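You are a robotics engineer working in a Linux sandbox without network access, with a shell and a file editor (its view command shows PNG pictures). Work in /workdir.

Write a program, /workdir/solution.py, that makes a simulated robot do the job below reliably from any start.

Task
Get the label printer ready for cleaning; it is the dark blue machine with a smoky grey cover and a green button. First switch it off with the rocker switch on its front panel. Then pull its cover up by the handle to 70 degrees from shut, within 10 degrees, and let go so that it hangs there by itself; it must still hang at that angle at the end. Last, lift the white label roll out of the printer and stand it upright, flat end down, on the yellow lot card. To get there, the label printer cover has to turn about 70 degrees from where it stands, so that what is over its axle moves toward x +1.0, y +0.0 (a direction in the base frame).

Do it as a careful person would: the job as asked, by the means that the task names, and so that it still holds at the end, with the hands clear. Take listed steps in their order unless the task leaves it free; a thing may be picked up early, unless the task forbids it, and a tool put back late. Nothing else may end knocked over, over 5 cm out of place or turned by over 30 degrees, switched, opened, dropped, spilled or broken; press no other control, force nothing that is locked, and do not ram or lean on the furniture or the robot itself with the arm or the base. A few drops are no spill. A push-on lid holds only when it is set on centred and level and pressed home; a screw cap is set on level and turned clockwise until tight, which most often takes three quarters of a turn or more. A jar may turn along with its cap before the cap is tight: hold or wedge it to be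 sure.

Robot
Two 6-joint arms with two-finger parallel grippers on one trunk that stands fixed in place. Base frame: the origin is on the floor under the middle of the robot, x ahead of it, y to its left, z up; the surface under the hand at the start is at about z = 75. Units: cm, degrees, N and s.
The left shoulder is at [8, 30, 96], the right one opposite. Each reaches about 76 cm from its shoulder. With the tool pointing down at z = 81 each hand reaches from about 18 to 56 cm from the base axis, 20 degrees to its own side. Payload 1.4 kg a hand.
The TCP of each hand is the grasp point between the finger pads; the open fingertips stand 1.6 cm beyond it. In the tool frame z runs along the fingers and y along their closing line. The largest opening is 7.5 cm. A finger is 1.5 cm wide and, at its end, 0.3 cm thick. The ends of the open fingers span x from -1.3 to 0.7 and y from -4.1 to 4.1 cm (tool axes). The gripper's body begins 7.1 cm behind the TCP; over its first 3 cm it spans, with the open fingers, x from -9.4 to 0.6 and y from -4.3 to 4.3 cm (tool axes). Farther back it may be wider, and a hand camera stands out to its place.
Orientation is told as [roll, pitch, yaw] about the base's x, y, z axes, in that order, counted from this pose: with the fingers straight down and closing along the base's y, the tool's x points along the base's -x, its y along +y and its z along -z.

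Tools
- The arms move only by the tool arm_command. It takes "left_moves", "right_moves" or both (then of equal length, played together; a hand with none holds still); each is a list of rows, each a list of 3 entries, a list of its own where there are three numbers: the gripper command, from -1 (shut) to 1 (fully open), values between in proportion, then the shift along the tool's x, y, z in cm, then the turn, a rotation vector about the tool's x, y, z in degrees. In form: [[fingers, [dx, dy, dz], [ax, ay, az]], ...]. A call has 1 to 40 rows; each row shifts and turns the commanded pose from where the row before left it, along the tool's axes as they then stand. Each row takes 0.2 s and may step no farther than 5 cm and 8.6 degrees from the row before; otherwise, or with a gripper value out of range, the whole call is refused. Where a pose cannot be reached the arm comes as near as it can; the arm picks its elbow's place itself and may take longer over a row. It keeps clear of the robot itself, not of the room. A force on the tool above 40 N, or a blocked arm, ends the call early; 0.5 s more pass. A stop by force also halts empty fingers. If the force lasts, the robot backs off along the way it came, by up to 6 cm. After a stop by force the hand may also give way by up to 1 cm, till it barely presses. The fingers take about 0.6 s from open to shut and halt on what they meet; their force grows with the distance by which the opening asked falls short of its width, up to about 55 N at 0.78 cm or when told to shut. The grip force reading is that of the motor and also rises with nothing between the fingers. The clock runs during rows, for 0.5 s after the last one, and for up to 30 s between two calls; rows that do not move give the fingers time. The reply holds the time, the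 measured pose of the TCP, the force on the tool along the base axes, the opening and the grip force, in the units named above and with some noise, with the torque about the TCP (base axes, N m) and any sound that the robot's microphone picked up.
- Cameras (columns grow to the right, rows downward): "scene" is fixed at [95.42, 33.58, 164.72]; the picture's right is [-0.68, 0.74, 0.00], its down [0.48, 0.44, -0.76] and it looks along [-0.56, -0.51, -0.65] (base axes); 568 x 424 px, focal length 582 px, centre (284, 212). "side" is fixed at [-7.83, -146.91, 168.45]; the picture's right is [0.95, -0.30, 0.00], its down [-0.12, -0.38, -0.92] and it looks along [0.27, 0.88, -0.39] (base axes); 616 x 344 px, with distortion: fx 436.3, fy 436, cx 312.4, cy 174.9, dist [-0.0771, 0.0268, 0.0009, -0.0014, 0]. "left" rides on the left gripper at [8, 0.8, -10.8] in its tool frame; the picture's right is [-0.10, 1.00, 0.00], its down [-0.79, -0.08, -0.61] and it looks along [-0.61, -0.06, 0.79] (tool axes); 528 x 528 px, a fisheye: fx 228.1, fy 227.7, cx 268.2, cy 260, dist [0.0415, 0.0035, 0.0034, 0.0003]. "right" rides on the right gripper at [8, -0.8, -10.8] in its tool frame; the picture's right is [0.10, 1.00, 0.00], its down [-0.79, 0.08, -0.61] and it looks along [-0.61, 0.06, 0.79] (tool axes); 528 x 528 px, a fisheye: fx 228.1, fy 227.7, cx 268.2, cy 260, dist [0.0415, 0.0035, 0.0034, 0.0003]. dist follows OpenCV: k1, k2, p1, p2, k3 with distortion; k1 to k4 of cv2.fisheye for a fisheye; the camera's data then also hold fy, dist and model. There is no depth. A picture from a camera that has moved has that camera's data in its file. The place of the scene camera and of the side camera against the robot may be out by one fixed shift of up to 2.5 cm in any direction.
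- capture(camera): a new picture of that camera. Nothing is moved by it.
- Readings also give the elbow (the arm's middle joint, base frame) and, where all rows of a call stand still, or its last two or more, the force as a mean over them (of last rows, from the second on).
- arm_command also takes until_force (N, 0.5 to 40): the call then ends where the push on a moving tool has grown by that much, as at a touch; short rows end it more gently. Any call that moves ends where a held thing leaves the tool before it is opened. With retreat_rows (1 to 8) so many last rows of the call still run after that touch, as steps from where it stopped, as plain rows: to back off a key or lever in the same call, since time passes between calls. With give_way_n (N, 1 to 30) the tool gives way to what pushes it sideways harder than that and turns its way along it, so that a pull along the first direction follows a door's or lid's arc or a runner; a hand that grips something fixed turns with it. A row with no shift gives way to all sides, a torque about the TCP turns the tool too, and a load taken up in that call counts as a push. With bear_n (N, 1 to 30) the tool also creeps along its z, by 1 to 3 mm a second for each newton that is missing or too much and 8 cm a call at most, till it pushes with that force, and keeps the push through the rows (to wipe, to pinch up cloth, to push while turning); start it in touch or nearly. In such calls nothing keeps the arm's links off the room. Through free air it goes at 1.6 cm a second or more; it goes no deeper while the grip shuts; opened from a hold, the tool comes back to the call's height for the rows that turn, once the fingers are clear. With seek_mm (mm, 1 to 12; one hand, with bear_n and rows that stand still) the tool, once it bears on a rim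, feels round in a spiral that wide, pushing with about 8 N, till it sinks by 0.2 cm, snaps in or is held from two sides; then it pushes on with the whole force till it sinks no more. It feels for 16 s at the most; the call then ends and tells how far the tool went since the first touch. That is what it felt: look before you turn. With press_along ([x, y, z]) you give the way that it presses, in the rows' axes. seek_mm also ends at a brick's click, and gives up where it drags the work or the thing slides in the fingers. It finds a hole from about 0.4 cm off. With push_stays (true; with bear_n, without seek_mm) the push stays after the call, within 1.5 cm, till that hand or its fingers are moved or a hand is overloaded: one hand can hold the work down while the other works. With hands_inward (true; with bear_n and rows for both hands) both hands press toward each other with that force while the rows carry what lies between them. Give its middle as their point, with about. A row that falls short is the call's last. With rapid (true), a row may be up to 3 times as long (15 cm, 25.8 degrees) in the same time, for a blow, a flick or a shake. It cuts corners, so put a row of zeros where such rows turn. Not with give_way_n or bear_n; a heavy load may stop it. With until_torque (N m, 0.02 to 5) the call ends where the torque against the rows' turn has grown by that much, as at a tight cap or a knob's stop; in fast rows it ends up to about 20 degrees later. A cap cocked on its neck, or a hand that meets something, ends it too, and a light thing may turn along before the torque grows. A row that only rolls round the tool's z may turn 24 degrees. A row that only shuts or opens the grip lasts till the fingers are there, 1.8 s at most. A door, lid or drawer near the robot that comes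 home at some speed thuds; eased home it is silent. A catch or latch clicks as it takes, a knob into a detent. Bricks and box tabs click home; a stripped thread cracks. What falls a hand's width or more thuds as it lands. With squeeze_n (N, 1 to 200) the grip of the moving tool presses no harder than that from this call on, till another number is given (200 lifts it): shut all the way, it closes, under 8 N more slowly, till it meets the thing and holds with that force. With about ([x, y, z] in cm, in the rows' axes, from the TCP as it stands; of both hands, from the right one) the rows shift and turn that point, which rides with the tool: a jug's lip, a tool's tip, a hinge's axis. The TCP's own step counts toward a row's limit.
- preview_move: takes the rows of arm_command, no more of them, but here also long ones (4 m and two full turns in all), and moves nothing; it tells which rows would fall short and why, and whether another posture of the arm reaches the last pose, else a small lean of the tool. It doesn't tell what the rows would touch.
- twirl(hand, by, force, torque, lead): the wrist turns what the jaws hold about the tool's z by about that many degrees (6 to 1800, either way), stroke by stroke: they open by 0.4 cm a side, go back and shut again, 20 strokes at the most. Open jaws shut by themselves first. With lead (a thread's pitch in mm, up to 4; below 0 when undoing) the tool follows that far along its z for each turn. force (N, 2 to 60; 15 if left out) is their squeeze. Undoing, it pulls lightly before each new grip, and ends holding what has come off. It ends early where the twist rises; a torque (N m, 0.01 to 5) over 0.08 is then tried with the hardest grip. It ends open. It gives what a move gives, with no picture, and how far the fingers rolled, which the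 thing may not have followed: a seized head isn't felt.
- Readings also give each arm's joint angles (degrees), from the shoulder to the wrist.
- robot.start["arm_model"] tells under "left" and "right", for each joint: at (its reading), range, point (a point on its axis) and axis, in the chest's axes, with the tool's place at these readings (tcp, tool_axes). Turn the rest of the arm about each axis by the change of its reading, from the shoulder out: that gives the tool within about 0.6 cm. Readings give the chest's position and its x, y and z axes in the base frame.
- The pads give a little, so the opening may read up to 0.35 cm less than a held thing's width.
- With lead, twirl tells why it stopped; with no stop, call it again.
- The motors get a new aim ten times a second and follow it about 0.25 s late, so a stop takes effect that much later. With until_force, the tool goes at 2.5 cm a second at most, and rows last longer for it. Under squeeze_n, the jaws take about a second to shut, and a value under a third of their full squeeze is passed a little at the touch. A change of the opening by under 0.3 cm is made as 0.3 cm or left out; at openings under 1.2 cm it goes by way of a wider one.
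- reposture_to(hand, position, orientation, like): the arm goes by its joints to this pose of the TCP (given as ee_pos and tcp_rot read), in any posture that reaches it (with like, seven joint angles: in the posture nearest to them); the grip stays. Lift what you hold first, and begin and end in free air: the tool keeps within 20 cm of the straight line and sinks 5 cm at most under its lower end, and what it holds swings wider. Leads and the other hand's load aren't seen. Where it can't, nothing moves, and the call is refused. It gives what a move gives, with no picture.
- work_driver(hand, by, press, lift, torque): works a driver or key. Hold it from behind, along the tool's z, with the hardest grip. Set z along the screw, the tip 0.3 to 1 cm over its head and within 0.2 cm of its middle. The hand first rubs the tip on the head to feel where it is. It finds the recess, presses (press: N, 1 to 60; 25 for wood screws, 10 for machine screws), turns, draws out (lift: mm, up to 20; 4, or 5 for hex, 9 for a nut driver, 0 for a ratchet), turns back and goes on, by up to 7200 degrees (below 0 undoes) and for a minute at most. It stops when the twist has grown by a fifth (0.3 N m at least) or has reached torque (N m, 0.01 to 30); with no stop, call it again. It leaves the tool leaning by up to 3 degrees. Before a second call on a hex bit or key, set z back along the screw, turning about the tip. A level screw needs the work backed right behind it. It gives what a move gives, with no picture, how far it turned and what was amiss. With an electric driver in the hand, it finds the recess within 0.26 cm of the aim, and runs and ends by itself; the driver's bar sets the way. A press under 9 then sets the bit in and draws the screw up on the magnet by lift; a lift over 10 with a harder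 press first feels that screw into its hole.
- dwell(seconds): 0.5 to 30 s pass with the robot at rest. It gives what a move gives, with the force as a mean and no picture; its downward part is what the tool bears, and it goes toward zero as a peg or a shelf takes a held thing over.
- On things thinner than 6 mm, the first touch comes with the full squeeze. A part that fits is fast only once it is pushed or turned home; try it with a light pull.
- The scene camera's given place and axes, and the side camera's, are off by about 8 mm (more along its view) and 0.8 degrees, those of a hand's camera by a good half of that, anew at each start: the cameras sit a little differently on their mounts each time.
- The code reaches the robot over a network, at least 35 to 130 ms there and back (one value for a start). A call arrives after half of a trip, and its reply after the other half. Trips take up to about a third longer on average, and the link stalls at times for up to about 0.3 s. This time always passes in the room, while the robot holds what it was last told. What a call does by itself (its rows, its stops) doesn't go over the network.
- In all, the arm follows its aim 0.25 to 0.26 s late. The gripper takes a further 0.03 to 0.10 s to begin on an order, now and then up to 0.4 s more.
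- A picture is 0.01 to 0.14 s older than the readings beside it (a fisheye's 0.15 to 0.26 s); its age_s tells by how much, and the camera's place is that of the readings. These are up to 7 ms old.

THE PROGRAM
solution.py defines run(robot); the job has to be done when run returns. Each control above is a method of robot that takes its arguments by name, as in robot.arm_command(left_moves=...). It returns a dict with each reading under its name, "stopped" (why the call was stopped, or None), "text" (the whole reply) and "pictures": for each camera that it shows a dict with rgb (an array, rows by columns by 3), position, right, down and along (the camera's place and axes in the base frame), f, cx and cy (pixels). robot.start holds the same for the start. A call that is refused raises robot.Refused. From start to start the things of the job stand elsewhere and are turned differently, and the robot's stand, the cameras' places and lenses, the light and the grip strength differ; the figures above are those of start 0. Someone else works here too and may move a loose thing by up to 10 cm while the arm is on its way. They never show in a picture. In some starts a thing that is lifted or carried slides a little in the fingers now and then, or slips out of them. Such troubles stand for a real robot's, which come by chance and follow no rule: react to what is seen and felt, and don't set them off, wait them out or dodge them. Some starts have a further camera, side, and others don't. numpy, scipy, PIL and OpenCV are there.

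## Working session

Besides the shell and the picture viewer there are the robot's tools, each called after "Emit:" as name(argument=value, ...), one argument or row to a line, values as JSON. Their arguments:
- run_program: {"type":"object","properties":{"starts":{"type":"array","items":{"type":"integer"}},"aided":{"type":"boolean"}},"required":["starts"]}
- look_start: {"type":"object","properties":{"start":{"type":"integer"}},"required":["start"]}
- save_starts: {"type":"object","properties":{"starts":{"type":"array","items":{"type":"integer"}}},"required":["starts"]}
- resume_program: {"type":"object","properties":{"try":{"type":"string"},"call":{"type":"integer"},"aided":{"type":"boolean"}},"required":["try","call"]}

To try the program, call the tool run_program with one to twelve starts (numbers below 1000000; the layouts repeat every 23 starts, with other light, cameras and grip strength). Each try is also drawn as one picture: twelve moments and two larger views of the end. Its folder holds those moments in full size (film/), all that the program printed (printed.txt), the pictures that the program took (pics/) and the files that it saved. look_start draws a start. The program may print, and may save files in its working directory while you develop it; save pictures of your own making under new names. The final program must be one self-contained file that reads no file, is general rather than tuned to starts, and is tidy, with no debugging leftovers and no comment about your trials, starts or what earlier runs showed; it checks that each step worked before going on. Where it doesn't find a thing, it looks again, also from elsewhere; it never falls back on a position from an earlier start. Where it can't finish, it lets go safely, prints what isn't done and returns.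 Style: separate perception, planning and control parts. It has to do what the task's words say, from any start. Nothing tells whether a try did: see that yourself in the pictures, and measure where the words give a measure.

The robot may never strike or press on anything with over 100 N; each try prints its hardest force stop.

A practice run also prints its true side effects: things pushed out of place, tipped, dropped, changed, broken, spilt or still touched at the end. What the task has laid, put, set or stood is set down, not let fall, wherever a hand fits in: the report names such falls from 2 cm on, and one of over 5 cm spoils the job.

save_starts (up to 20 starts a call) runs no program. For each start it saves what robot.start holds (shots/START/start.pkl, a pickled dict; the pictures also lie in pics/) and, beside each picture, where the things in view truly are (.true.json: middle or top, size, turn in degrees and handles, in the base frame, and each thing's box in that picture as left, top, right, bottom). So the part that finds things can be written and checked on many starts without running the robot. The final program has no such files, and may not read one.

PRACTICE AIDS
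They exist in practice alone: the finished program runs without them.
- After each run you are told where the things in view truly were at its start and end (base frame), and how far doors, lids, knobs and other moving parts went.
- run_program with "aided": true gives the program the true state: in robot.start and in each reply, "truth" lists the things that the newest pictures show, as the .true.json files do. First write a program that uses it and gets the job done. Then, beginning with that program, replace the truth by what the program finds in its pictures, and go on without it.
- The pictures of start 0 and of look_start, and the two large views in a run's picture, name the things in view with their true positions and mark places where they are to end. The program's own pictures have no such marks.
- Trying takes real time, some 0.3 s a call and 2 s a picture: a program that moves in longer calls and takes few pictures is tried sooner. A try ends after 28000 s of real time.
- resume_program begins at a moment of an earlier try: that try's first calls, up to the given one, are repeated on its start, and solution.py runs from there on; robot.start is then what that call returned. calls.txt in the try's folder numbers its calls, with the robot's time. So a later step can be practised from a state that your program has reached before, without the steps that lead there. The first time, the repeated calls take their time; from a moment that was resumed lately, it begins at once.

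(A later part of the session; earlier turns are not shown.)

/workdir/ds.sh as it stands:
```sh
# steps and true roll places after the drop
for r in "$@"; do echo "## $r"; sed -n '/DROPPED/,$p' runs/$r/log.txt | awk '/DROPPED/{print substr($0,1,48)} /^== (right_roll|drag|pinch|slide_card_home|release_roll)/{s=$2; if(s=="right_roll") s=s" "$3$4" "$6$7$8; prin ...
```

```bash
cd /workdir && bash ds.sh 040_start{0,4,7,9,12,15,17,19} | cut -c1-200; for r in 040_start{4,9,12,17}; do echo $r; grep -n -i 'force' runs/$r/log.txt | cut -c1-200; done; for r in 040_start{0,4,9}; do echo $r; grep -o 'shot [0-9]*\|cover [0-9.]*' runs/$r/log.txt | tr '\n' ' '; echo; done
```

```text
## 040_start0
t 156.7 at [ 6.35 -2.9  18.72] dip 54 h 11 lag [

  13 [15.3 -0.9 9.75] 90/89.0 card [-19.8 3. -6.4] 0/-85.0: right_roll P[15.2-0.97 127.0.-127.]; 
  15 [21.1 -0.2 9.65] 90/92.0 : right_roll P[20.6-0.34 90.0.]False; 
  17 [15.6 -1.9 8.85] 0/2.0 : pinch; 
  19 [-20.1 2.1 5.65] 1/67.0 : release_roll; 
  20 [-19.7 2.7 -0.85] 0/68.0 card [-19.7 3.1 -6.4] 0/-85.0: 
## 040_start4
t 161.0 at [-5.25 -1.25  9.04] dip 54 h 32 lag [

  13 [-12.1 0.2 -0.05] 90/92.0 card [-19.8 3. -6.4] 0/-85.0: right_roll P[-12.190.35 90.1.]True; 
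  15 [-14.3 0. -0.15] 90/92.0 card [-20.9 3.2 -6.4] 0/-91.0: right_roll P[-14.510.19 90.1.]True; 
  17 [-8.3 0.2 -0.95] 0/107.0 : pinch; 
  19 [-21. 2.4 5.05] 1/127.0 : [STOP 236.9] release_roll; 
  20 [-20.9 2.8 -0.85] 0/136.0 card [-20.8 3.1 -6.4] 0/-89.0: 
## 040_start7
t 168.9 at [-2.19 -2.02 13.67] dip 55 h 23 lag [
pinch; 
  15 [-20.6 2.2 4.75] 180/56.0 card [-19.8 3. -6.4] 0/-85.0: release_roll; 
  16 [-19.9 3.1 -0.85] 180/58.0 card [-19.7 3.1 -6.4] 0/-85.0: 
## 040_start9
t 211.2 at [15.81 -4.52 12.74] dip 45 h -8 lag [

  18 [17.3 -1.7 8.85] 0/-95.0 card [-19.8 3. -6.4] 0/-85.0: pinch; 
  20 [-20.3 2.1 4.95] 3/-57.0 : release_roll; 
  21 [-19.7 3.1 -0.85] 0/-58.0 card [-19.6 3.3 -6.4] 0/-85.0: 
## 040_start12
t 142.6 at [-1.88 -1.98 13.4 ] dip 53 h 24 lag [
pinch; 
  15 [-20.7 2.2 4.95] 179/109.0 card [-19.8 3. -6.4] 0/-85.0: release_roll; 
  16 [-19.9 2.8 -0.85] 180/109.0 : 
## 040_start15
t 157.0 at [ 1.34 -2.32 18.91] dip 52 h 15 lag [

  14 [-11.6 -3.9 -0.15] 90/103.0 card [-19.8 3. -6.4] 0/-85.0: right_roll P[-11.79-3.76 90.10.]True; 
  18 [-13. -4.4 -0.15] 90/102.0 : right_roll P[-13.18-4.22 90.9.]True; 
  20 [-6.4 -3. -0.95] 0/27.0 : pinch; 
  22 [-20.8 2.1 4.75] 2/24.0 : release_roll; 
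  23 [-19.8 3. -0.85] 0/22.0 : 
## 040_start17
t 145.0 at [ 1.15 -2.55 18.62] dip 53 h 16 lag [

  16 [-24. 0.1 -0.85] 0/-71.0 card [-22.6 2.6 -6.4] 0/-82.0: pinch; 
  18 [-23.3 1.4 5.45] 1/-84.0 : release_roll; 
  19 [-22.6 2.4 -0.85] 0/-85.0 card [-22.6 2.7 -6.4] 0/-82.0: 
## 040_start19
t 162.4 at [-6.4  -0.69  7.35] dip 53 h 34 lag [

  13 [-11.7 2.3 -0.05] 90/93.0 card [-19.8 3. -6.4] 0/-85.0: right_roll P[-11.852.42 126.3.-126.]; 
  15 [-13.8 1.5 -0.15] 90/93.0 card [-20.5 3. -6.4] 0/-88.0: right_roll P[-14.021.68 126.3.-126.]; 
  17 [-7.3 1.9 -0.95] 0/79.0 : pinch; 
  19 [-21.1 2.7 4.85] 3/74.0 : release_roll; 
  20 [-20. 3.6 -0.85] 0/74.0 card [-20.1 3.5 -6.4] 0/-88.0: 
040_start4
243:t 236.9 at [-19.     1.6   -1.93] dip 53 h 64 lag [0. 0. 0.] F [-4  1  2] w 2.67 stopped in row 2 (right hand): the force on the tool passed its limit at 45 N (the readings are from after the stop
040_start9
31:t 24.8 at [-1.49  8.88  2.72] dip 49 h -0 lag [0. 0. 0.] F [1 0 0] w 0.0 stopped in row 3 (right hand): the force on the tool passed its limit at 40 N (the readings are from after the stop); the co
66:t 57.8 at [ 9.84  0.08 21.19] dip 11 h 1 lag [0. 0. 0.] F [-3 -1 -1] w 0.99 stopped in row 3 (right hand): the force on the tool passed its limit at 46 N (the readings are from after the stop); the
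040_start12
31:t 25.1 at [-1.55  8.9   2.6 ] dip 49 h 0 lag [0. 0. 0.] F [1 1 1] w 0.0 stopped in row 3 (right hand): the force on the tool passed its limit at 40 N (the readings are from after the stop); the com
040_start17
27:t 21.3 at [-1.82  8.84  2.46] dip 51 h 0 lag [0. 0. 0.] F [-3 -3  1] w 0.0 stopped in row 3 (right hand): the force on the tool passed its limit at 40 N (the readings are from after the stop); the 
040_start0
shot 0 cover  shot 1 cover  shot 2 cover  shot 3 cover  shot 4 cover  shot 5 cover  shot 6 cover  shot 7 cover 68.7 cover  shot 8 cover 68.7 shot 9 cover 68.7 shot 10 cover 68.7 shot 11 cover 69.0 shot 12 cover 69.0 shot 13 cover 69.0 shot 14 cover 69.0 shot 15 cover 72.8 shot 16 cover 72.8 shot 17 cover 72.8 shot 18 cover 72.8 shot 19 cover 72.8 shot 20 cover 72.8 shot 21 cover 72.8 cover  
040_start4
shot 0 cover  shot 1 cover  shot 2 cover  shot 3 cover  shot 4 cover  shot 5 cover  shot 6 cover  shot 7 cover 69.1 cover  shot 8 cover 69.1 shot 9 cover 69.1 shot 10 cover 69.1 shot 11 cover 73.3 shot 12 cover 73.3 shot 13 cover 73.3 shot 14 cover 73.3 shot 15 cover 73.3 shot 16 cover 73.3 shot 17 cover 73.3 shot 18 cover 73.3 shot 19 cover 73.3 shot 20 cover 73.3 shot 21 cover 73.3 cover  
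040_start9
shot 0 cover  shot 1 cover  shot 2 cover  shot 3 cover  shot 4 cover  shot 5 cover  shot 6 cover  shot 7 cover 20.6 cover  shot 8 cover 20.6 shot 9 cover 20.6 shot 10 cover 68.3 cover  shot 11 cover 68.3 shot 12 cover 68.3 shot 13 cover 68.3 shot 14 cover 68.3 shot 15 cover 68.3 shot 16 cover 68.3 shot 17 cover 68.3 shot 18 cover 68.3 shot 19 cover 68.3 shot 20 cover 68.3 shot 21 cover 68.3 shot 22 cover 68.3 cover  
```

```bash
cd /workdir && sed -n '/shot 9 /,/shot 12 /p' runs/040_start4/log.txt | cut -c1-150; echo ....; sed -n '225,250p' runs/040_start4/log.txt | cut -c1-170; echo ....; sed -n '52,72p' runs/040_start9/log.txt | cut -c1-150
```

```text
  shot 9 switch -0.0  cover 69.1 roll [24.3   1.8   8.85] 0/111.0 card [-19.8   3.   -6.4] 0/-85.0
     locate [-0.7  -0.18 -0.18] [-0.4 -0.4  0.6]
     find_roll -> [24.23  1.8   8.89]
     plan_pinch -> None
== drag [24.23  1.8   8.89]
== stroke_for [[25.02  1.94  8.09]
 [23.13  1.52  8.09]
 [21.25  1.11  8.09]
 [19.36  0.7   8.09]
 [17.47  0.28  8.09]
 [15.59 -0.13  8.09]]
t 97.5 at [20.57  1.01 15.71] dip 55 h 10 lag [-0.2  0.1  0.4] F [-7 -1 -1] w 0.0  
  shot 10 switch -0.0  cover 69.1 roll [24.3   1.8   8.85] 0/111.0 card [-19.8   3.   -6.4] 0/-85.0
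     locate None
     find_roll -> [24.23  2.19  9.18]
t 99.1 at [21.32  1.12 14.89] dip 54 h 9 lag [-0.1  0.1  0.5] F [ 0 -1  2] w 0.0  
t 100.5 at [21.64  1.19 13.78] dip 55 h 10 lag [-0.3 -0.1  0.5] F [-6  0  0] w 0.0  
t 101.9 at [22.52  1.32 13.6 ] dip 54 h 10 lag [-0.1 -0.2  1.3] F [-8 -1  0] w 0.0  
t 103.3 at [23.86  1.55 13.83] dip 51 h 9 lag [ 0.7 -0.2  3. ] F [-9 -1  0] w 0.0  
t 104.5 at [24.58  1.63 13.86] dip 48 h 9 lag [ 1.9 -0.2  3.7] F [5 0 4] w 0.0  ['the right forearm leant on something, up to 6 N']
t 105.5 at [24.18  1.65 13.61] dip 49 h 9 lag [ 1.8 -0.1  3.4] F [6 0 4] w 0.0  ['the right forearm leant on something, up to 6 N']
t 106.5 at [24.    1.62 13.53] dip 49 h 9 lag [ 1.8 -0.1  3.2] F [8 0 4] w 0.0  ['the right forearm leant on something, up to 5 N']
t 107.9 at [23.13  1.59 10.9 ] dip 51 h 9 lag [-0.1 -0.2 -0.1] F [0 0 0] w 0.0  ['the right forearm leant on something, up to 5 N']
t 108.9 at [23.74  1.68 11.65] dip 51 h 9 lag [-0.  -0.2  0.6] F [-8 -2 -1] w 0.0  
t 110.1 at [23.83  1.71 10.71] dip 53 h 10 lag [-0.2 -0.2  0.7] F [-9 -1 -1] w 0.0  
t 111.3 at [24.3   1.87 10.15] dip 54 h 10 lag [ 0.1 -0.2  1.1] F [-9 -1  0] w 0.0  
t 112.3 at [24.32  1.9  10.14] dip 53 h 10 lag [ 0.2 -0.2  1.4] F [0 0 3] w 0.0  
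t 113.5 at [24.33  1.76 10.07] dip 51 h 10 lag [1.1 0.1 1.5] F [8 0 3] w 0.0  
t 114.9 at [23.04  1.47 10.02] dip 50 h 10 lag [1.5 0.3 2. ] F [8 2 3] w 0.0  
t 116.2 at [22.43  1.33 10.01] dip 48 h 10 lag [1.3 0.3 1.7] F [7 0 2] w 0.0  
t 117.4 at [21.72  1.18  9.99] dip 48 h 10 lag [1.5 0.5 1.8] F [5 2 2] w 0.0  
t 118.6 at [20.97  0.84  9.94] dip 50 h 10 lag [1.7 0.5 1.9] F [5 2 2] w 0.0  
t 119.8 at [20.15  0.65 10.  ] dip 48 h 10 lag [1.1 0.3 1.6] F [6 1 1] w 0.0  
t 121.0 at [19.71  0.49  9.96] dip 48 h 10 lag [1.5 0.4 1.8] F [5 1 2] w 0.0  
t 122.2 at [19.03  0.34  9.97] dip 50 h 11 lag [1.6 0.4 1.9] F [6 2 1] w 0.0  
t 123.4 at [18.37  0.23  9.98] dip 48 h 10 lag [1.3 0.3 1.5] F [6 0 3] w 0.0  
t 124.6 at [17.93  0.14  9.92] dip 48 h 10 lag [1.6 0.4 1.7] F [4 0 2] w 0.0  
t 125.8 at [17.09  0.03  9.93] dip 50 h 10 lag [1.7 0.5 1.8] F [4 0 1] w 0.0  
t 127.0 at [16.41 -0.18  9.93] dip 48 h 11 lag [1.3 0.3 1.5] F [5 1 1] w 0.0  
t 128.2 at [15.86 -0.38  9.95] dip 48 h 11 lag [1.5 0.3 1.7] F [8 1 3] w 0.0  
t 129.4 at [15.15 -0.47  9.91] dip 50 h 11 lag [1.6 0.4 1.8] F [5 1 3] w 0.0  
t 132.7 at [ 7.24 -0.19 20.88] dip 50 h 11 lag [ 0.2 -0.2 -0.1] F [4 0 1] w 0.0  
== search_roll
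t 135.9 at [ 3.73 -0.17 21.85] dip 53 h 0 lag [-0.3 -0.2 -0.1] F [-4 -1 -3] w 7.5  
  shot 11 switch -0.0  cover 73.3 roll [16.   -0.2   8.85] 0/106.0 card [-19.8   3.   -6.4] 0/-85.0
     locate [ 0.1  -0.09 -0.04] [ 0.1 -0.2 -0.5]
     find_roll -> [15.94 -0.19  8.93]
     plan_pinch -> (54 9.28)
== pinch [15.94 -0.19  8.93] 54 9.28
t 138.3 at [12.77 -3.28 14.46] dip 53 h 9 lag [-0.1 -0.   0.7] F [1 0 2] w 4.21  
  shot 12 switch -0.0  cover 73.3 roll [16.   -0.2   8.85] 0/106.0 card [-19.8   3.   -6.4] 0/-85.0
....
t 218.2 at [-6.71 -1.63 -1.72] dip 52 h 40 lag [-0.2 -0.   0.2] F [-4  0  1] w 2.3  
t 220.6 at [-7.46 -1.91  4.62] dip 53 h 40 lag [-0.8 -0.3 -0.6] F [ 0  0 -3] w 2.25  
== set_down
== hover 6
t 223.5 at [-19.26   1.46   4.38] dip 52 h 63 lag [ 0.1 -0.3 -0.2] F [ 3  0 -1] w 2.25  
  shot 19 switch -0.0  cover 73.3 roll [-21.     2.4    5.05] 1/127.0 card [-20.9   3.2  -6.4] 0/-91.0
     locate [ 0.17 -0.36 -0.44] [ 0.  -0.8  0. ]
     find_card -> P[-20.85   3.2   -6.65]/[ 0.  0. -1.]
t 226.1 at [-19.1    1.29   1.91] dip 52 h 63 lag [-0.1 -0.3 -0.1] F [0 0 1] w 2.25  
t 227.3 at [-19.01   1.63   1.19] dip 53 h 63 lag [-0.1 -0.1 -0. ] F [ 0 -3  1] w 2.25  
t 228.5 at [-19.08   1.5    0.45] dip 53 h 63 lag [-0.2 -0.2 -0.1] F [0 1 0] w 2.25  
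t 229.7 at [-18.88   1.59  -0.22] dip 53 h 63 lag [-0.1 -0.2 -0.1] F [ 2 -1  1] w 2.25  
t 230.7 at [-18.81   1.67  -0.6 ] dip 53 h 63 lag [-0.1 -0.1 -0. ] F [ 1 -1  2] w 2.25  
t 231.7 at [-18.96   1.63  -0.99] dip 53 h 63 lag [-0.2 -0.1 -0. ] F [ 0 -2  1] w 2.25  
t 232.8 at [-18.88   1.64  -1.36] dip 53 h 63 lag [-0.2 -0.1 -0. ] F [ 1 -1  0] w 2.25  
t 233.8 at [-18.81   1.69  -1.73] dip 53 h 63 lag [-0.1 -0.1  0. ] F [ 0 -2  2] w 2.25  
t 234.8 at [-18.78   1.68  -1.74] dip 53 h 63 lag [-0.1 -0.1  0.4] F [-2 -4 12] w 2.25  
t 235.8 at [-18.82   1.65  -1.9 ] dip 53 h 63 lag [-0.1 -0.1  0.7] F [-6 -6 25] w 2.25  
t 236.9 at [-19.     1.6   -1.93] dip 53 h 64 lag [0. 0. 0.] F [-4  1  2] w 2.67 stopped in row 2 (right hand): the force on the tool passed its limit at 45 N (the readin
t 237.9 at [-18.99   1.61  -1.98] dip 53 h 64 lag [-0.1  0.   0.2] F [-1 -3 10] w 2.23  
== release_roll
t 240.1 at [-19.01   1.58  -1.98] dip 53 h 64 lag [-0.1 -0.   0.2] F [1 0 0] w 4.23  
t 242.3 at [-19.36   0.99   0.93] dip 53 h 63 lag [-0.1 -0.  -0.4] F [ 0  0 -2] w 4.23  
t 244.2 at [-19.75   0.51   9.2 ] dip 53 h 63 lag [-0.2  0.  -0.4] F [-1  1 -2] w 4.23  
== search_roll
t 247.0 at [-12.23   0.12  18.02] dip 87 h 9 lag [-0.2  0.1  0. ] F [-3  0 -2] w 7.5  
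....
== swing_cover
t 42.7 at [ 7.47  0.1  13.57] dip 22 h 0 lag [-0.3  0.1 -1.1] F [4 2 0] w 0.94  
t 43.9 at [ 7.5   0.1  13.61] dip 22 h 1 lag [-0.7 -0.  -2.8] F [ 2  1 -1] w 0.94  
t 45.1 at [ 7.53  0.05 13.71] dip 22 h 0 lag [-1.1 -0.2 -4.4] F [ 2  1 -4] w 0.94  
t 46.2 at [ 7.53  0.09 13.75] dip 22 h 0 lag [-1.5 -0.2 -6.1] F [ 2  1 -6] w 0.94  
t 47.4 at [ 7.57  0.05 13.8 ] dip 22 h 0 lag [-1.8 -0.3 -7.8] F [ 2  1 -6] w 0.94  
t 48.6 at [ 7.6   0.02 13.89] dip 22 h 0 lag [-1.9 -0.3 -9.5] F [-1  0 -8] w 0.94  
t 49.7 at [ 7.63 -0.01 13.93] dip 22 h 0 lag [ -2.1  -0.3 -11.3] F [ -1   1 -10] w 0.94  
t 50.9 at [ 7.66 -0.02 13.98] dip 21 h 0 lag [ -2.1  -0.2 -13.1] F [ -2   0 -11] w 0.94  
t 52.0 at [ 7.7  -0.02 14.05] dip 21 h 0 lag [ -2.1  -0.1 -14.8] F [ -3   1 -12] w 0.94  
t 53.2 at [ 7.71 -0.04 14.13] dip 21 h 0 lag [ -2.    0.  -16.5] F [ -7  -1 -17] w 0.94  
t 54.4 at [ 7.73 -0.04 14.17] dip 21 h 0 lag [ -1.9   0.2 -18.3] F [ -5  -1 -16] w 0.94  
t 55.5 at [ 7.76 -0.05 14.24] dip 21 h 0 lag [ -1.6   0.4 -20. ] F [ -7   0 -16] w 0.94  
t 56.7 at [ 7.75 -0.05 14.35] dip 21 h 0 lag [ -1.4   0.6 -21.7] F [ -6  -1 -18] w 0.94  
t 57.8 at [ 9.84  0.08 21.19] dip 11 h 1 lag [0. 0. 0.] F [-3 -1 -1] w 0.99 stopped in row 3 (right hand): the force on the tool passed its limit at 4
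t 58.8 at [ 9.84  0.08 21.17] dip 11 h 1 lag [-0. -0. -0.] F [0 0 2] w 0.99  
== leave_handle
t 60.5 at [ 9.95  0.09 21.8 ] dip 10 h 1 lag [0.1 0.  0.6] F [1 1 1] w 2.99  
t 61.7 at [ 9.56  0.01 22.1 ] dip 9 h 1 lag [ 0.2 -0.   0. ] F [6 1 1] w 2.99  
t 62.9 at [ 8.95 -0.18 22.2 ] dip 10 h 0 lag [ 0.3 -0.3 -0.1] F [ 5  2 -1] w 2.99  
t 64.1 at [ 8.3  -0.16 22.32] dip 10 h 0 lag [ 0.4 -0.4 -0.3] F [ 5  1 -2] w 2.99  
```

```bash
cd /workdir && grep -c 'leant' runs/*/log.txt | grep -v ':0' ; echo; grep -l 'leant' runs/*/calls.txt 2>/dev/null | head; ls runs/*/log.txt | wc -l; head -5 runs/023_start1021/calls.txt | cut -c1-200; grep -n 'HINGE\|HANDLE\|RIM_HEIGHT\|BAY_\w* *=\|HEAD' fin/1_geom.py fin/2_perc.py | head -20
```

```text
runs/040_start4/log.txt:4

84
1 1.6 s arm_command
2 3.6 s arm_command
3 3.8 s capture
4 5.8 s arm_command
5 8.2 s arm_command
fin/1_geom.py:148:FOOT, HEAD = np.array([-2.94, 0.0, -6.05]), np.array([6.84, 0.0, 3.48])
fin/1_geom.py:149:RIM_FRONT, RIM_HEIGHT = 9.15, 10.0
fin/1_geom.py:150:BAY_FRONT, BAY_BACK, BAY_SIDE, BAY_FLOOR = 10.31, 27.8, 9.87, 3.4
fin/1_geom.py:155:BAY_WALLS = np.array([((6.8, -11, TABLE), (BAY_FRONT, 11, RIM_HEIGHT + 0.2)),
fin/1_geom.py:156:                      ((BAY_FRONT, BAY_SIDE, TABLE), (29.5, 11, RIM_HEIGHT)),
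fin/1_geom.py:157:                      ((BAY_FRONT, -11, TABLE), (29.5, -BAY_SIDE, RIM_HEIGHT)),
fin/1_geom.py:158:                      ((BAY_BACK, -11, TABLE), (29.5, 11, RIM_HEIGHT))])
fin/1_geom.py:161:HINGE, HANDLE = np.array([29.4, 0.0, 10.3]), np.array([-21.8, 0.0, 3.2])
fin/1_geom.py:162:BAR_RADIUS, HANDLE_SPAN, HANDLE_BEND, HANDLE_RISE = 0.44, 3.5, 1.0, 45.0
fin/1_geom.py:186:    return Pose(HINGE, turn(Y * angle))
fin/2_perc.py:223:            edges.line(HEAD + 4.5 * side, HEAD + 10 * side, X + Z, BLUE, 0.5 * GREY)
fin/2_perc.py:225:        bar = HINGE + HANDLE
fin/2_perc.py:228:    elif eye[2] - RIM_HEIGHT > 0.17 * (BAY_BACK - eye[0]):
fin/2_perc.py:231:            edges.line((x, -9.5, RIM_HEIGHT), (x, 9.5, RIM_HEIGHT), across, before, after, 0.7)
fin/2_perc.py:233:            edges.line((11, y, RIM_HEIGHT), (27.2, y, RIM_HEIGHT), -np.sign(y) * Y, BLUE, 0.6 * BLUE, 0.7)
fin/2_perc.py:311:    past_bend = np.maximum(np.stack([np.abs(left) - HANDLE_SPAN, out]) + HANDLE_BEND, 0)
fin/2_perc.py:312:    off_bar = np.abs(np.linalg.norm(past_bend, axis=0) - HANDLE_BEND)[inner]
fin/2_perc.py:314:    shut_grid = HANDLE + np.multiply.outer(left, Y) + np.multiply.outer(out, turn(Y * HANDLE_RISE) @ -X)
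```

```bash
cd /workdir && cat fin/1_geom.py
```

```text
"""Gets the label printer ready for cleaning: switch off, cover up, label roll onto the lot card.

The right arm does the work and sees with its hand camera. The motors' readings are off by some
degrees, so the hand's true pose is measured against the printer's edges before each fine move.
Units are cm, degrees and N.
"""

import cv2
import numpy as np
from scipy.optimize import least_squares, minimize
from scipy.spatial.transform import Rotation

# ==================================================================================================
# Geometry
# ==================================================================================================

X, Y, Z = np.eye(3)
NONE = np.zeros(3)
TOOL_DOWN = np.diag([-1.0, 1.0, -1.0])


def unit(vector):
    vector = np.asarray(vector, float)
    return vector / np.linalg.norm(vector, axis=-1, keepdims=True)


def turn(vector):
    """Rotation matrix of a rotation vector in degrees."""
    return cv2.Rodrigues(np.radians(np.asarray(vector, float)))[0]


def turn_vector(matrix):
    return Rotation.from_matrix(matrix).as_rotvec(degrees=True)


def attitude(dip, heading=0.0, twist=0.0):
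    """Tool axes with the fingers `dip` degrees below level, aimed `heading` degrees left of x."""
    return turn(Z * heading) @ turn(Y * (dip - 90.0)) @ TOOL_DOWN @ turn(Z * twist)


def bearing(vector):
    return np.degrees(np.arctan2(vector[1], vector[0]))


class Pose:
    """A place p and axes R (as columns)."""

    def __init__(self, p, R=np.eye(3)):
        self.p = np.array(p, float)
        self.R = np.array(R, float)

    @classmethod
    def from_axes(cls, p, axes):
        return cls(p, Rotation.from_matrix(np.array(axes, float).T).as_matrix())

    def __matmul__(self, other):
        return Pose(self.p + self.R @ other.p, self.R @ other.R)

    def inverse(self):
        return Pose(-self.R.T @ self.p, self.R.T)

    def outward(self, points):
        return np.asarray(points, float) @ self.R.T + self.p

    def inward(self, points):
        return (np.asarray(points, float) - self.p) @ self.R

    def shifted(self, shift):
        return Pose(self.p + shift, self.R)

    def backed(self, distance):
        """Drawn back along its own z."""
        return self.shifted(-distance * self.R[:, 2])

    def nudged(self, change):
        """Shifted by change[:3] and turned on the spot by the rotation vector change[3:]."""
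        return Pose(self.p + change[:3], turn(change[3:]) @ self.R)

    def toward(self, other, part):
        return self.nudged(part * np.concatenate([other.p - self.p, turn_vector(other.R @ self.R.T)]))


class Kinematics:
    """One arm's joints as the robot describes them, in the base frame."""

    STIFFNESS = np.array([80.0, 80.0, 80.0, 10.0, 10.0, 10.0])  # N m per radian

    def __init__(self, start, side):
        model = start["arm_model"][side]
        chest = Pose.from_axes(start["chest position"], start["chest axes"])
        self.used = [i for i, axis in enumerate(model["axis"]) if np.linalg.norm(axis) > 0.5]
        self.home = np.array(model["at"], float)[self.used]
        self.limits = np.array(model["range"], float)[self.used]
        self.points = chest.outward(np.array(model["point"])[self.used])
        self.axes = unit(np.array(model["axis"])[self.used]) @ chest.R.T
        self.tool = chest @ Pose.from_axes(model["tcp"], model["tool_axes"])

    def forward(self, joints):
        """The tool's pose and its Jacobian (cm and radians per radian)."""
        link, points, axes = Pose(NONE), [], []
        for point, axis, change in zip(self.points, self.axes, joints - self.home):
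            points.append(link.outward(point))
            axes.append(link.R @ axis)
            swing = turn(axis * change)
            link = link @ Pose(point - swing @ point, swing)
        tool = link @ self.tool
        return tool, np.vstack([np.cross(axes, tool.p - np.array(points)).T, np.array(axes).T])

    def solve(self, pose, joints):
        """Joint angles for a pose, searched from `joints`, and by how much (about cm) they miss it."""
        weights = np.array([1, 1, 1, 20, 20, 20])
        for _ in range(40):
            tool, jacobian = self.forward(joints)
            miss = weights * np.concatenate([pose.p - tool.p, np.radians(turn_vector(pose.R @ tool.R.T))])
            if np.linalg.norm(miss) < 0.005:
                break
            jacobian = jacobian * weights[:, None]
            step = np.degrees(np.linalg.solve(jacobian.T @ jacobian + 0.5 * np.eye(6), jacobian.T @ miss))
            joints = np.clip(joints + step / max(1.0, np.abs(step).max() / 20), *self.limits.T)
        return joints, np.linalg.norm(miss)

    def bent(self, pose, joints, change):
        """Where `pose`, reached at `joints`, gets to when the joints turn on by `change`."""
        return pose @ self.forward(joints)[0].inverse() @ self.forward(joints + change)[0]

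    def bend_for(self, joints, force):
        """How far the soft joints must be told to go beyond `joints` for the tool to push with `force`."""
        return np.degrees(self.forward(joints)[1][:3].T @ force / 100 / self.STIFFNESS)


# ==================================================================================================
# Shapes of the things
# ==================================================================================================

# The printer's frame lies in the middle of its sloping front panel: x into the machine, y left, z up.
SLOPE, FACING = np.array([0.643, 0.0, 0.766]), np.array([-0.766, 0.0, 0.643])

# Parts of the panel, as a range leftward and a range up the slope.
PLATE = (-10.5, 10.5), (-4.35, 4.23)
SWITCH_LABEL = (7.05, 10.73), (-3.45, 3.26)
SWITCH = (7.9, 9.7), (-1.2, 1.2)
BUTTON_LABEL = (-9.95, -5.63), (-1.69, -0.38)
BUTTON = (-8.8, -6.8), (0.2, 2.2)
DISPLAY = (-3.86, 5.59), (-0.93, 1.81)
DISPLAY_OUT, BUTTON_OUT = 0.42, 1.0

# The body: its lower front edge, the foot of the print head, and the bay that holds the roll.
FOOT, HEAD = np.array([-2.94, 0.0, -6.05]), np.array([6.84, 0.0, 3.48])
RIM_FRONT, RIM_HEIGHT = 9.15, 10.0
BAY_FRONT, BAY_BACK, BAY_SIDE, BAY_FLOOR = 10.31, 27.8, 9.87, 3.4
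TABLE = -6.35
TABLE_IN_BASE = 75.0

# Lower and upper corners of the bay's front, left, right and back walls.
BAY_WALLS = np.array([((6.8, -11, TABLE), (BAY_FRONT, 11, RIM_HEIGHT + 0.2)),
                      ((BAY_FRONT, BAY_SIDE, TABLE), (29.5, 11, RIM_HEIGHT)),
                      ((BAY_FRONT, -11, TABLE), (29.5, -BAY_SIDE, RIM_HEIGHT)),
                      ((BAY_BACK, -11, TABLE), (29.5, 11, RIM_HEIGHT))])

# The cover: the middle of its U-shaped handle's bar is given from the hinge, with the cover shut.
HINGE, HANDLE = np.array([29.4, 0.0, 10.3]), np.array([-21.8, 0.0, 3.2])
BAR_RADIUS, HANDLE_SPAN, HANDLE_BEND, HANDLE_RISE = 0.44, 3.5, 1.0, 45.0
COVER_GOAL = 70.0

# The roll's frame lies in the middle of its top face.
ROLL_RADIUS, CORE_RADIUS, ROLL_HEIGHT = 3.63, 2.06, 5.5
CARD_SIZE = np.array([7.6, 12.7])

BLUE, GREY, BLACK = np.array([(58, 85, 115), (65, 67, 70), (12, 16, 12)], float)
WHITE, STEEL, GREEN = np.array([(205, 205, 205), (140, 140, 140), (55, 160, 90)], float)
WOOD, BROWN = np.array([(180, 160, 105), (90, 70, 45)], float)

# The gripper, in the tool frame. A finger's y counts outward from its pad; pairs of corners form its edges.
FULL_OPENING = 7.5
FINGERTIP = np.array([0.62, 0.16, 1.6])
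FINGER = np.array([(0.7, 0.0, 1.6), (0.6, 0.0, -6.5), (0.7, 0.3, 1.6), (0.0, 2.6, -5.7),
                   (-0.8, 0.0, 1.6), (-7.0, 0.0, -6.5), (-0.8, 0.3, 1.6), (-7.0, 2.6, -6.5)])
FINGER_WIDTH = 1.5


def on_panel(left, up, out=0.0):
    return np.multiply.outer(left, Y) + np.multiply.outer(up, SLOPE) + np.multiply.outer(out, FACING)


def cover_frame(angle):
    return Pose(HINGE, turn(Y * angle))


def on_both_fingers(points, opening):
    return np.array([(points + Y * opening / 2) * (1, side, 1) for side in (1, -1)])


def box_corners(xs, ys, zs):
    return np.array([(x, y, z) for x in xs for y in ys for z in zs], float)


def circle(radius):
    return radius * np.array([turn(Z * angle)[:, 0] for angle in range(0, 360, 15)])


def roll_hull(margin=0.0):
    rim = circle(ROLL_RADIUS + margin)
    return np.vstack([rim + margin * Z, rim - (ROLL_HEIGHT + margin) * Z])
```

```bash
cd /workdir && for r in runs/040_*/ runs/035_*/; do echo -n "$(basename $r): "; grep -B12 '== release_roll' $r/log.txt | grep '^t ' | sed 's/.*at \[[^]]* \([-0-9.]*\) *\] dip.*F \[\([^]]*\)\].*/\1 \2/' | awk '{printf "%s(%s) ",$1,$NF}'; echo; done
```

```text
040_start0: 2.09(1) 1.36(1) 0.63(1) -0.07(1) -0.44(1) -0.81(1) -1.21(2) -1.65(1) -1.99(3) -2.01(10) -2.02(22) -1.99(6) 
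040_start12: 2.36(1) 1.57(2) 0.75(2) -0.17(1) -0.67(3) -1.01(2) -1.49(1) -1.66(6) -1.67(12) -1.68(21) -1.67(8) 
040_start15: 1.29(-1) 0.53(0) 0.03(0) -0.36(-1) -0.61(0) -0.95(0) -1.33(1) -1.84(2) -1.88(8) -1.89(12) -1.89(16) -1.88(1) 
040_start17: 2.34(1) 1.34(3) 0.61(1) -0.25(1) -0.82(1) 0(2) -1.45(1) -1.92(1) -2.07(8) -2.09(16) -7(22) -2.06(7) 
040_start19: 2.32(2) 1.38(1) 0.82(1) -0.07(2) -0.52(0) -0.87(2) -1.29(1) -1(6) -1.32(10) -1.29(0) 
040_start2: 1.03(1) 0.61(1) -0.01(2) -0.12(1) -0.73(-1) -0.89(1) 0(2) -1.63(1) -1.67(14) -1.68(26) -1.94(30) -1.69(18) 
040_start4: 1.91(1) 1.19(1) 0.45(0) -0.22(1) 1(2) -0.99(1) -1.36(0) -1.73(2) -1.74(12) -6(25) -1.93(2) -1.98(10) 
040_start6: 2.33(1) 1.38(2) 0.76(1) -0.11(1) -0.55(1) -0.95(1) 1(1) -1.67(1) -1.76(5) -3(11) -1.87(16) -1.83(3) 
040_start7: 2.12(1) 1.34(1) 0.72(0) -0.08(2) -0.61(0) -0.81(1) -1.31(1) -1.63(1) -1.75(6) -1.79(13) -1.84(22) -1.78(8) 
040_start9: 2.37(1) 1.71(2) 0.81(1) 0.11(1) -0.33(1) -0.64(2) -0.98(0) -1.41(1) -1.68(4) -1.66(9) -1.67(14) -1.65(-1) 
035_start0: 
035_start1: 0(1) 1(2) -0.18(2) -0.55(1) -0.96(1) -1.27(2) -1.71(2) -1.96(2) -1.99(9) -6(16) -1.95(5) 
035_start10: 2.33(0) 1.53(1) 0.72(1) -0.13(2) -0.55(2) -0.94(2) -1.31(0) -1.43(5) -1.45(8) -1.53(12) -1.49(3) 
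035_start11: 0(2) -1.83(1) -2.04(6) -2.07(17) -2.24(26) -2.07(15) -2.04(6) -5(6) -2.01(7) -6(14) -1.97(-2) 
035_start13: -1.31(1) -1.76(1) -1.79(4) -1.83(13) -1.84(23) -1.73(0) -1.76(0) -1.78(1) -1.75(2) -1.75(3) -1.72(-2) -1.34(2) -1.75(0) -1.79(10) -1.81(17) -1.84(26) -1.78(9) -1.81(3) -1.77(3) -1.77(4) -1.77(4) -1.71(0) 2.03(2) 1.18(0) 0.53(0) 0.01(1) -0.43(0) -0.92(0) -1.21(1) -1.48(3) -1.52(10) -1.48(12) -1.41(1) 
035_start14: -1.64(2) -1.84(5) -1.86(11) -1.89(19) -1.84(6) -1.85(0) -1.85(1) -1.88(3) -1.86(4) -1.89(4) -1.84(-3) -1.59(2) -1.93(3) -1.91(7) -1.94(14) -1(2) -1.92(1) -1.91(0) -1.93(3) -1.94(5) -1.95(5) -1.91(-4) -1.08(1) -1.31(0) -1.72(1) -1.72(6) -1.74(12) -1.71(4) -1.72(1) -1.76(2) -1.76(2) -1.75(4) -1.72(-4) -0.99(1) -1.41(0) -1.74(3) -1.76(8) -1.79(15) -1.76(6) -1.76(3) -1.77(1) -1.77(2) -1.73(2) -1.74(-3) -1.07(0) -1.37(1) 1(1) -1.69(7) -1.72(13) -1.69(6) -1(1) -1.73(0) -1.69(-1) -1.69(2) -1.69(-1) -1.53(1) -1.62(5) -1.63(11) -4(18) 1(3) -1.59(0) -1.62(-1) -1.64(0) -1.69(1) -1.69(-1) -1.71(2) -0.59(0) -1.01(0) -1.34(0) -1.39(4) -1.35(5) -1.33(0) -1.35(-1) -1.35(-2) 1(-1) -1.42(0) -1.45(-1) 
035_start2: 
035_start3: 2.31(2) 1.56(1) 0.95(2) -0.01(1) -0.66(2) -0.85(1) -1.21(1) -1.59(1) -1.61(7) -1.63(15) -1.61(7) 
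035_start4: 1.86(2) 0.84(0) -0.08(1) -0.66(0) -0.82(0) -1.18(2) -1.63(2) -1.83(5) -1.86(8) -1.88(18) -1.86(-2) 
035_start5: 2.18(1) 1.34(2) 0.57(0) -0.19(0) -0.71(1) -1.01(1) -1.43(1) -1.81(1) -1.82(7) -1.86(13) -1.82(4) 
035_start8: 0.61(0) -0.06(3) -0.06(2) -0.19(0) -0.74(0) -1.03(1) -1.42(3) -1.67(5) -4(12) -1.77(22) -1.71(7) 
035_start9: 
```

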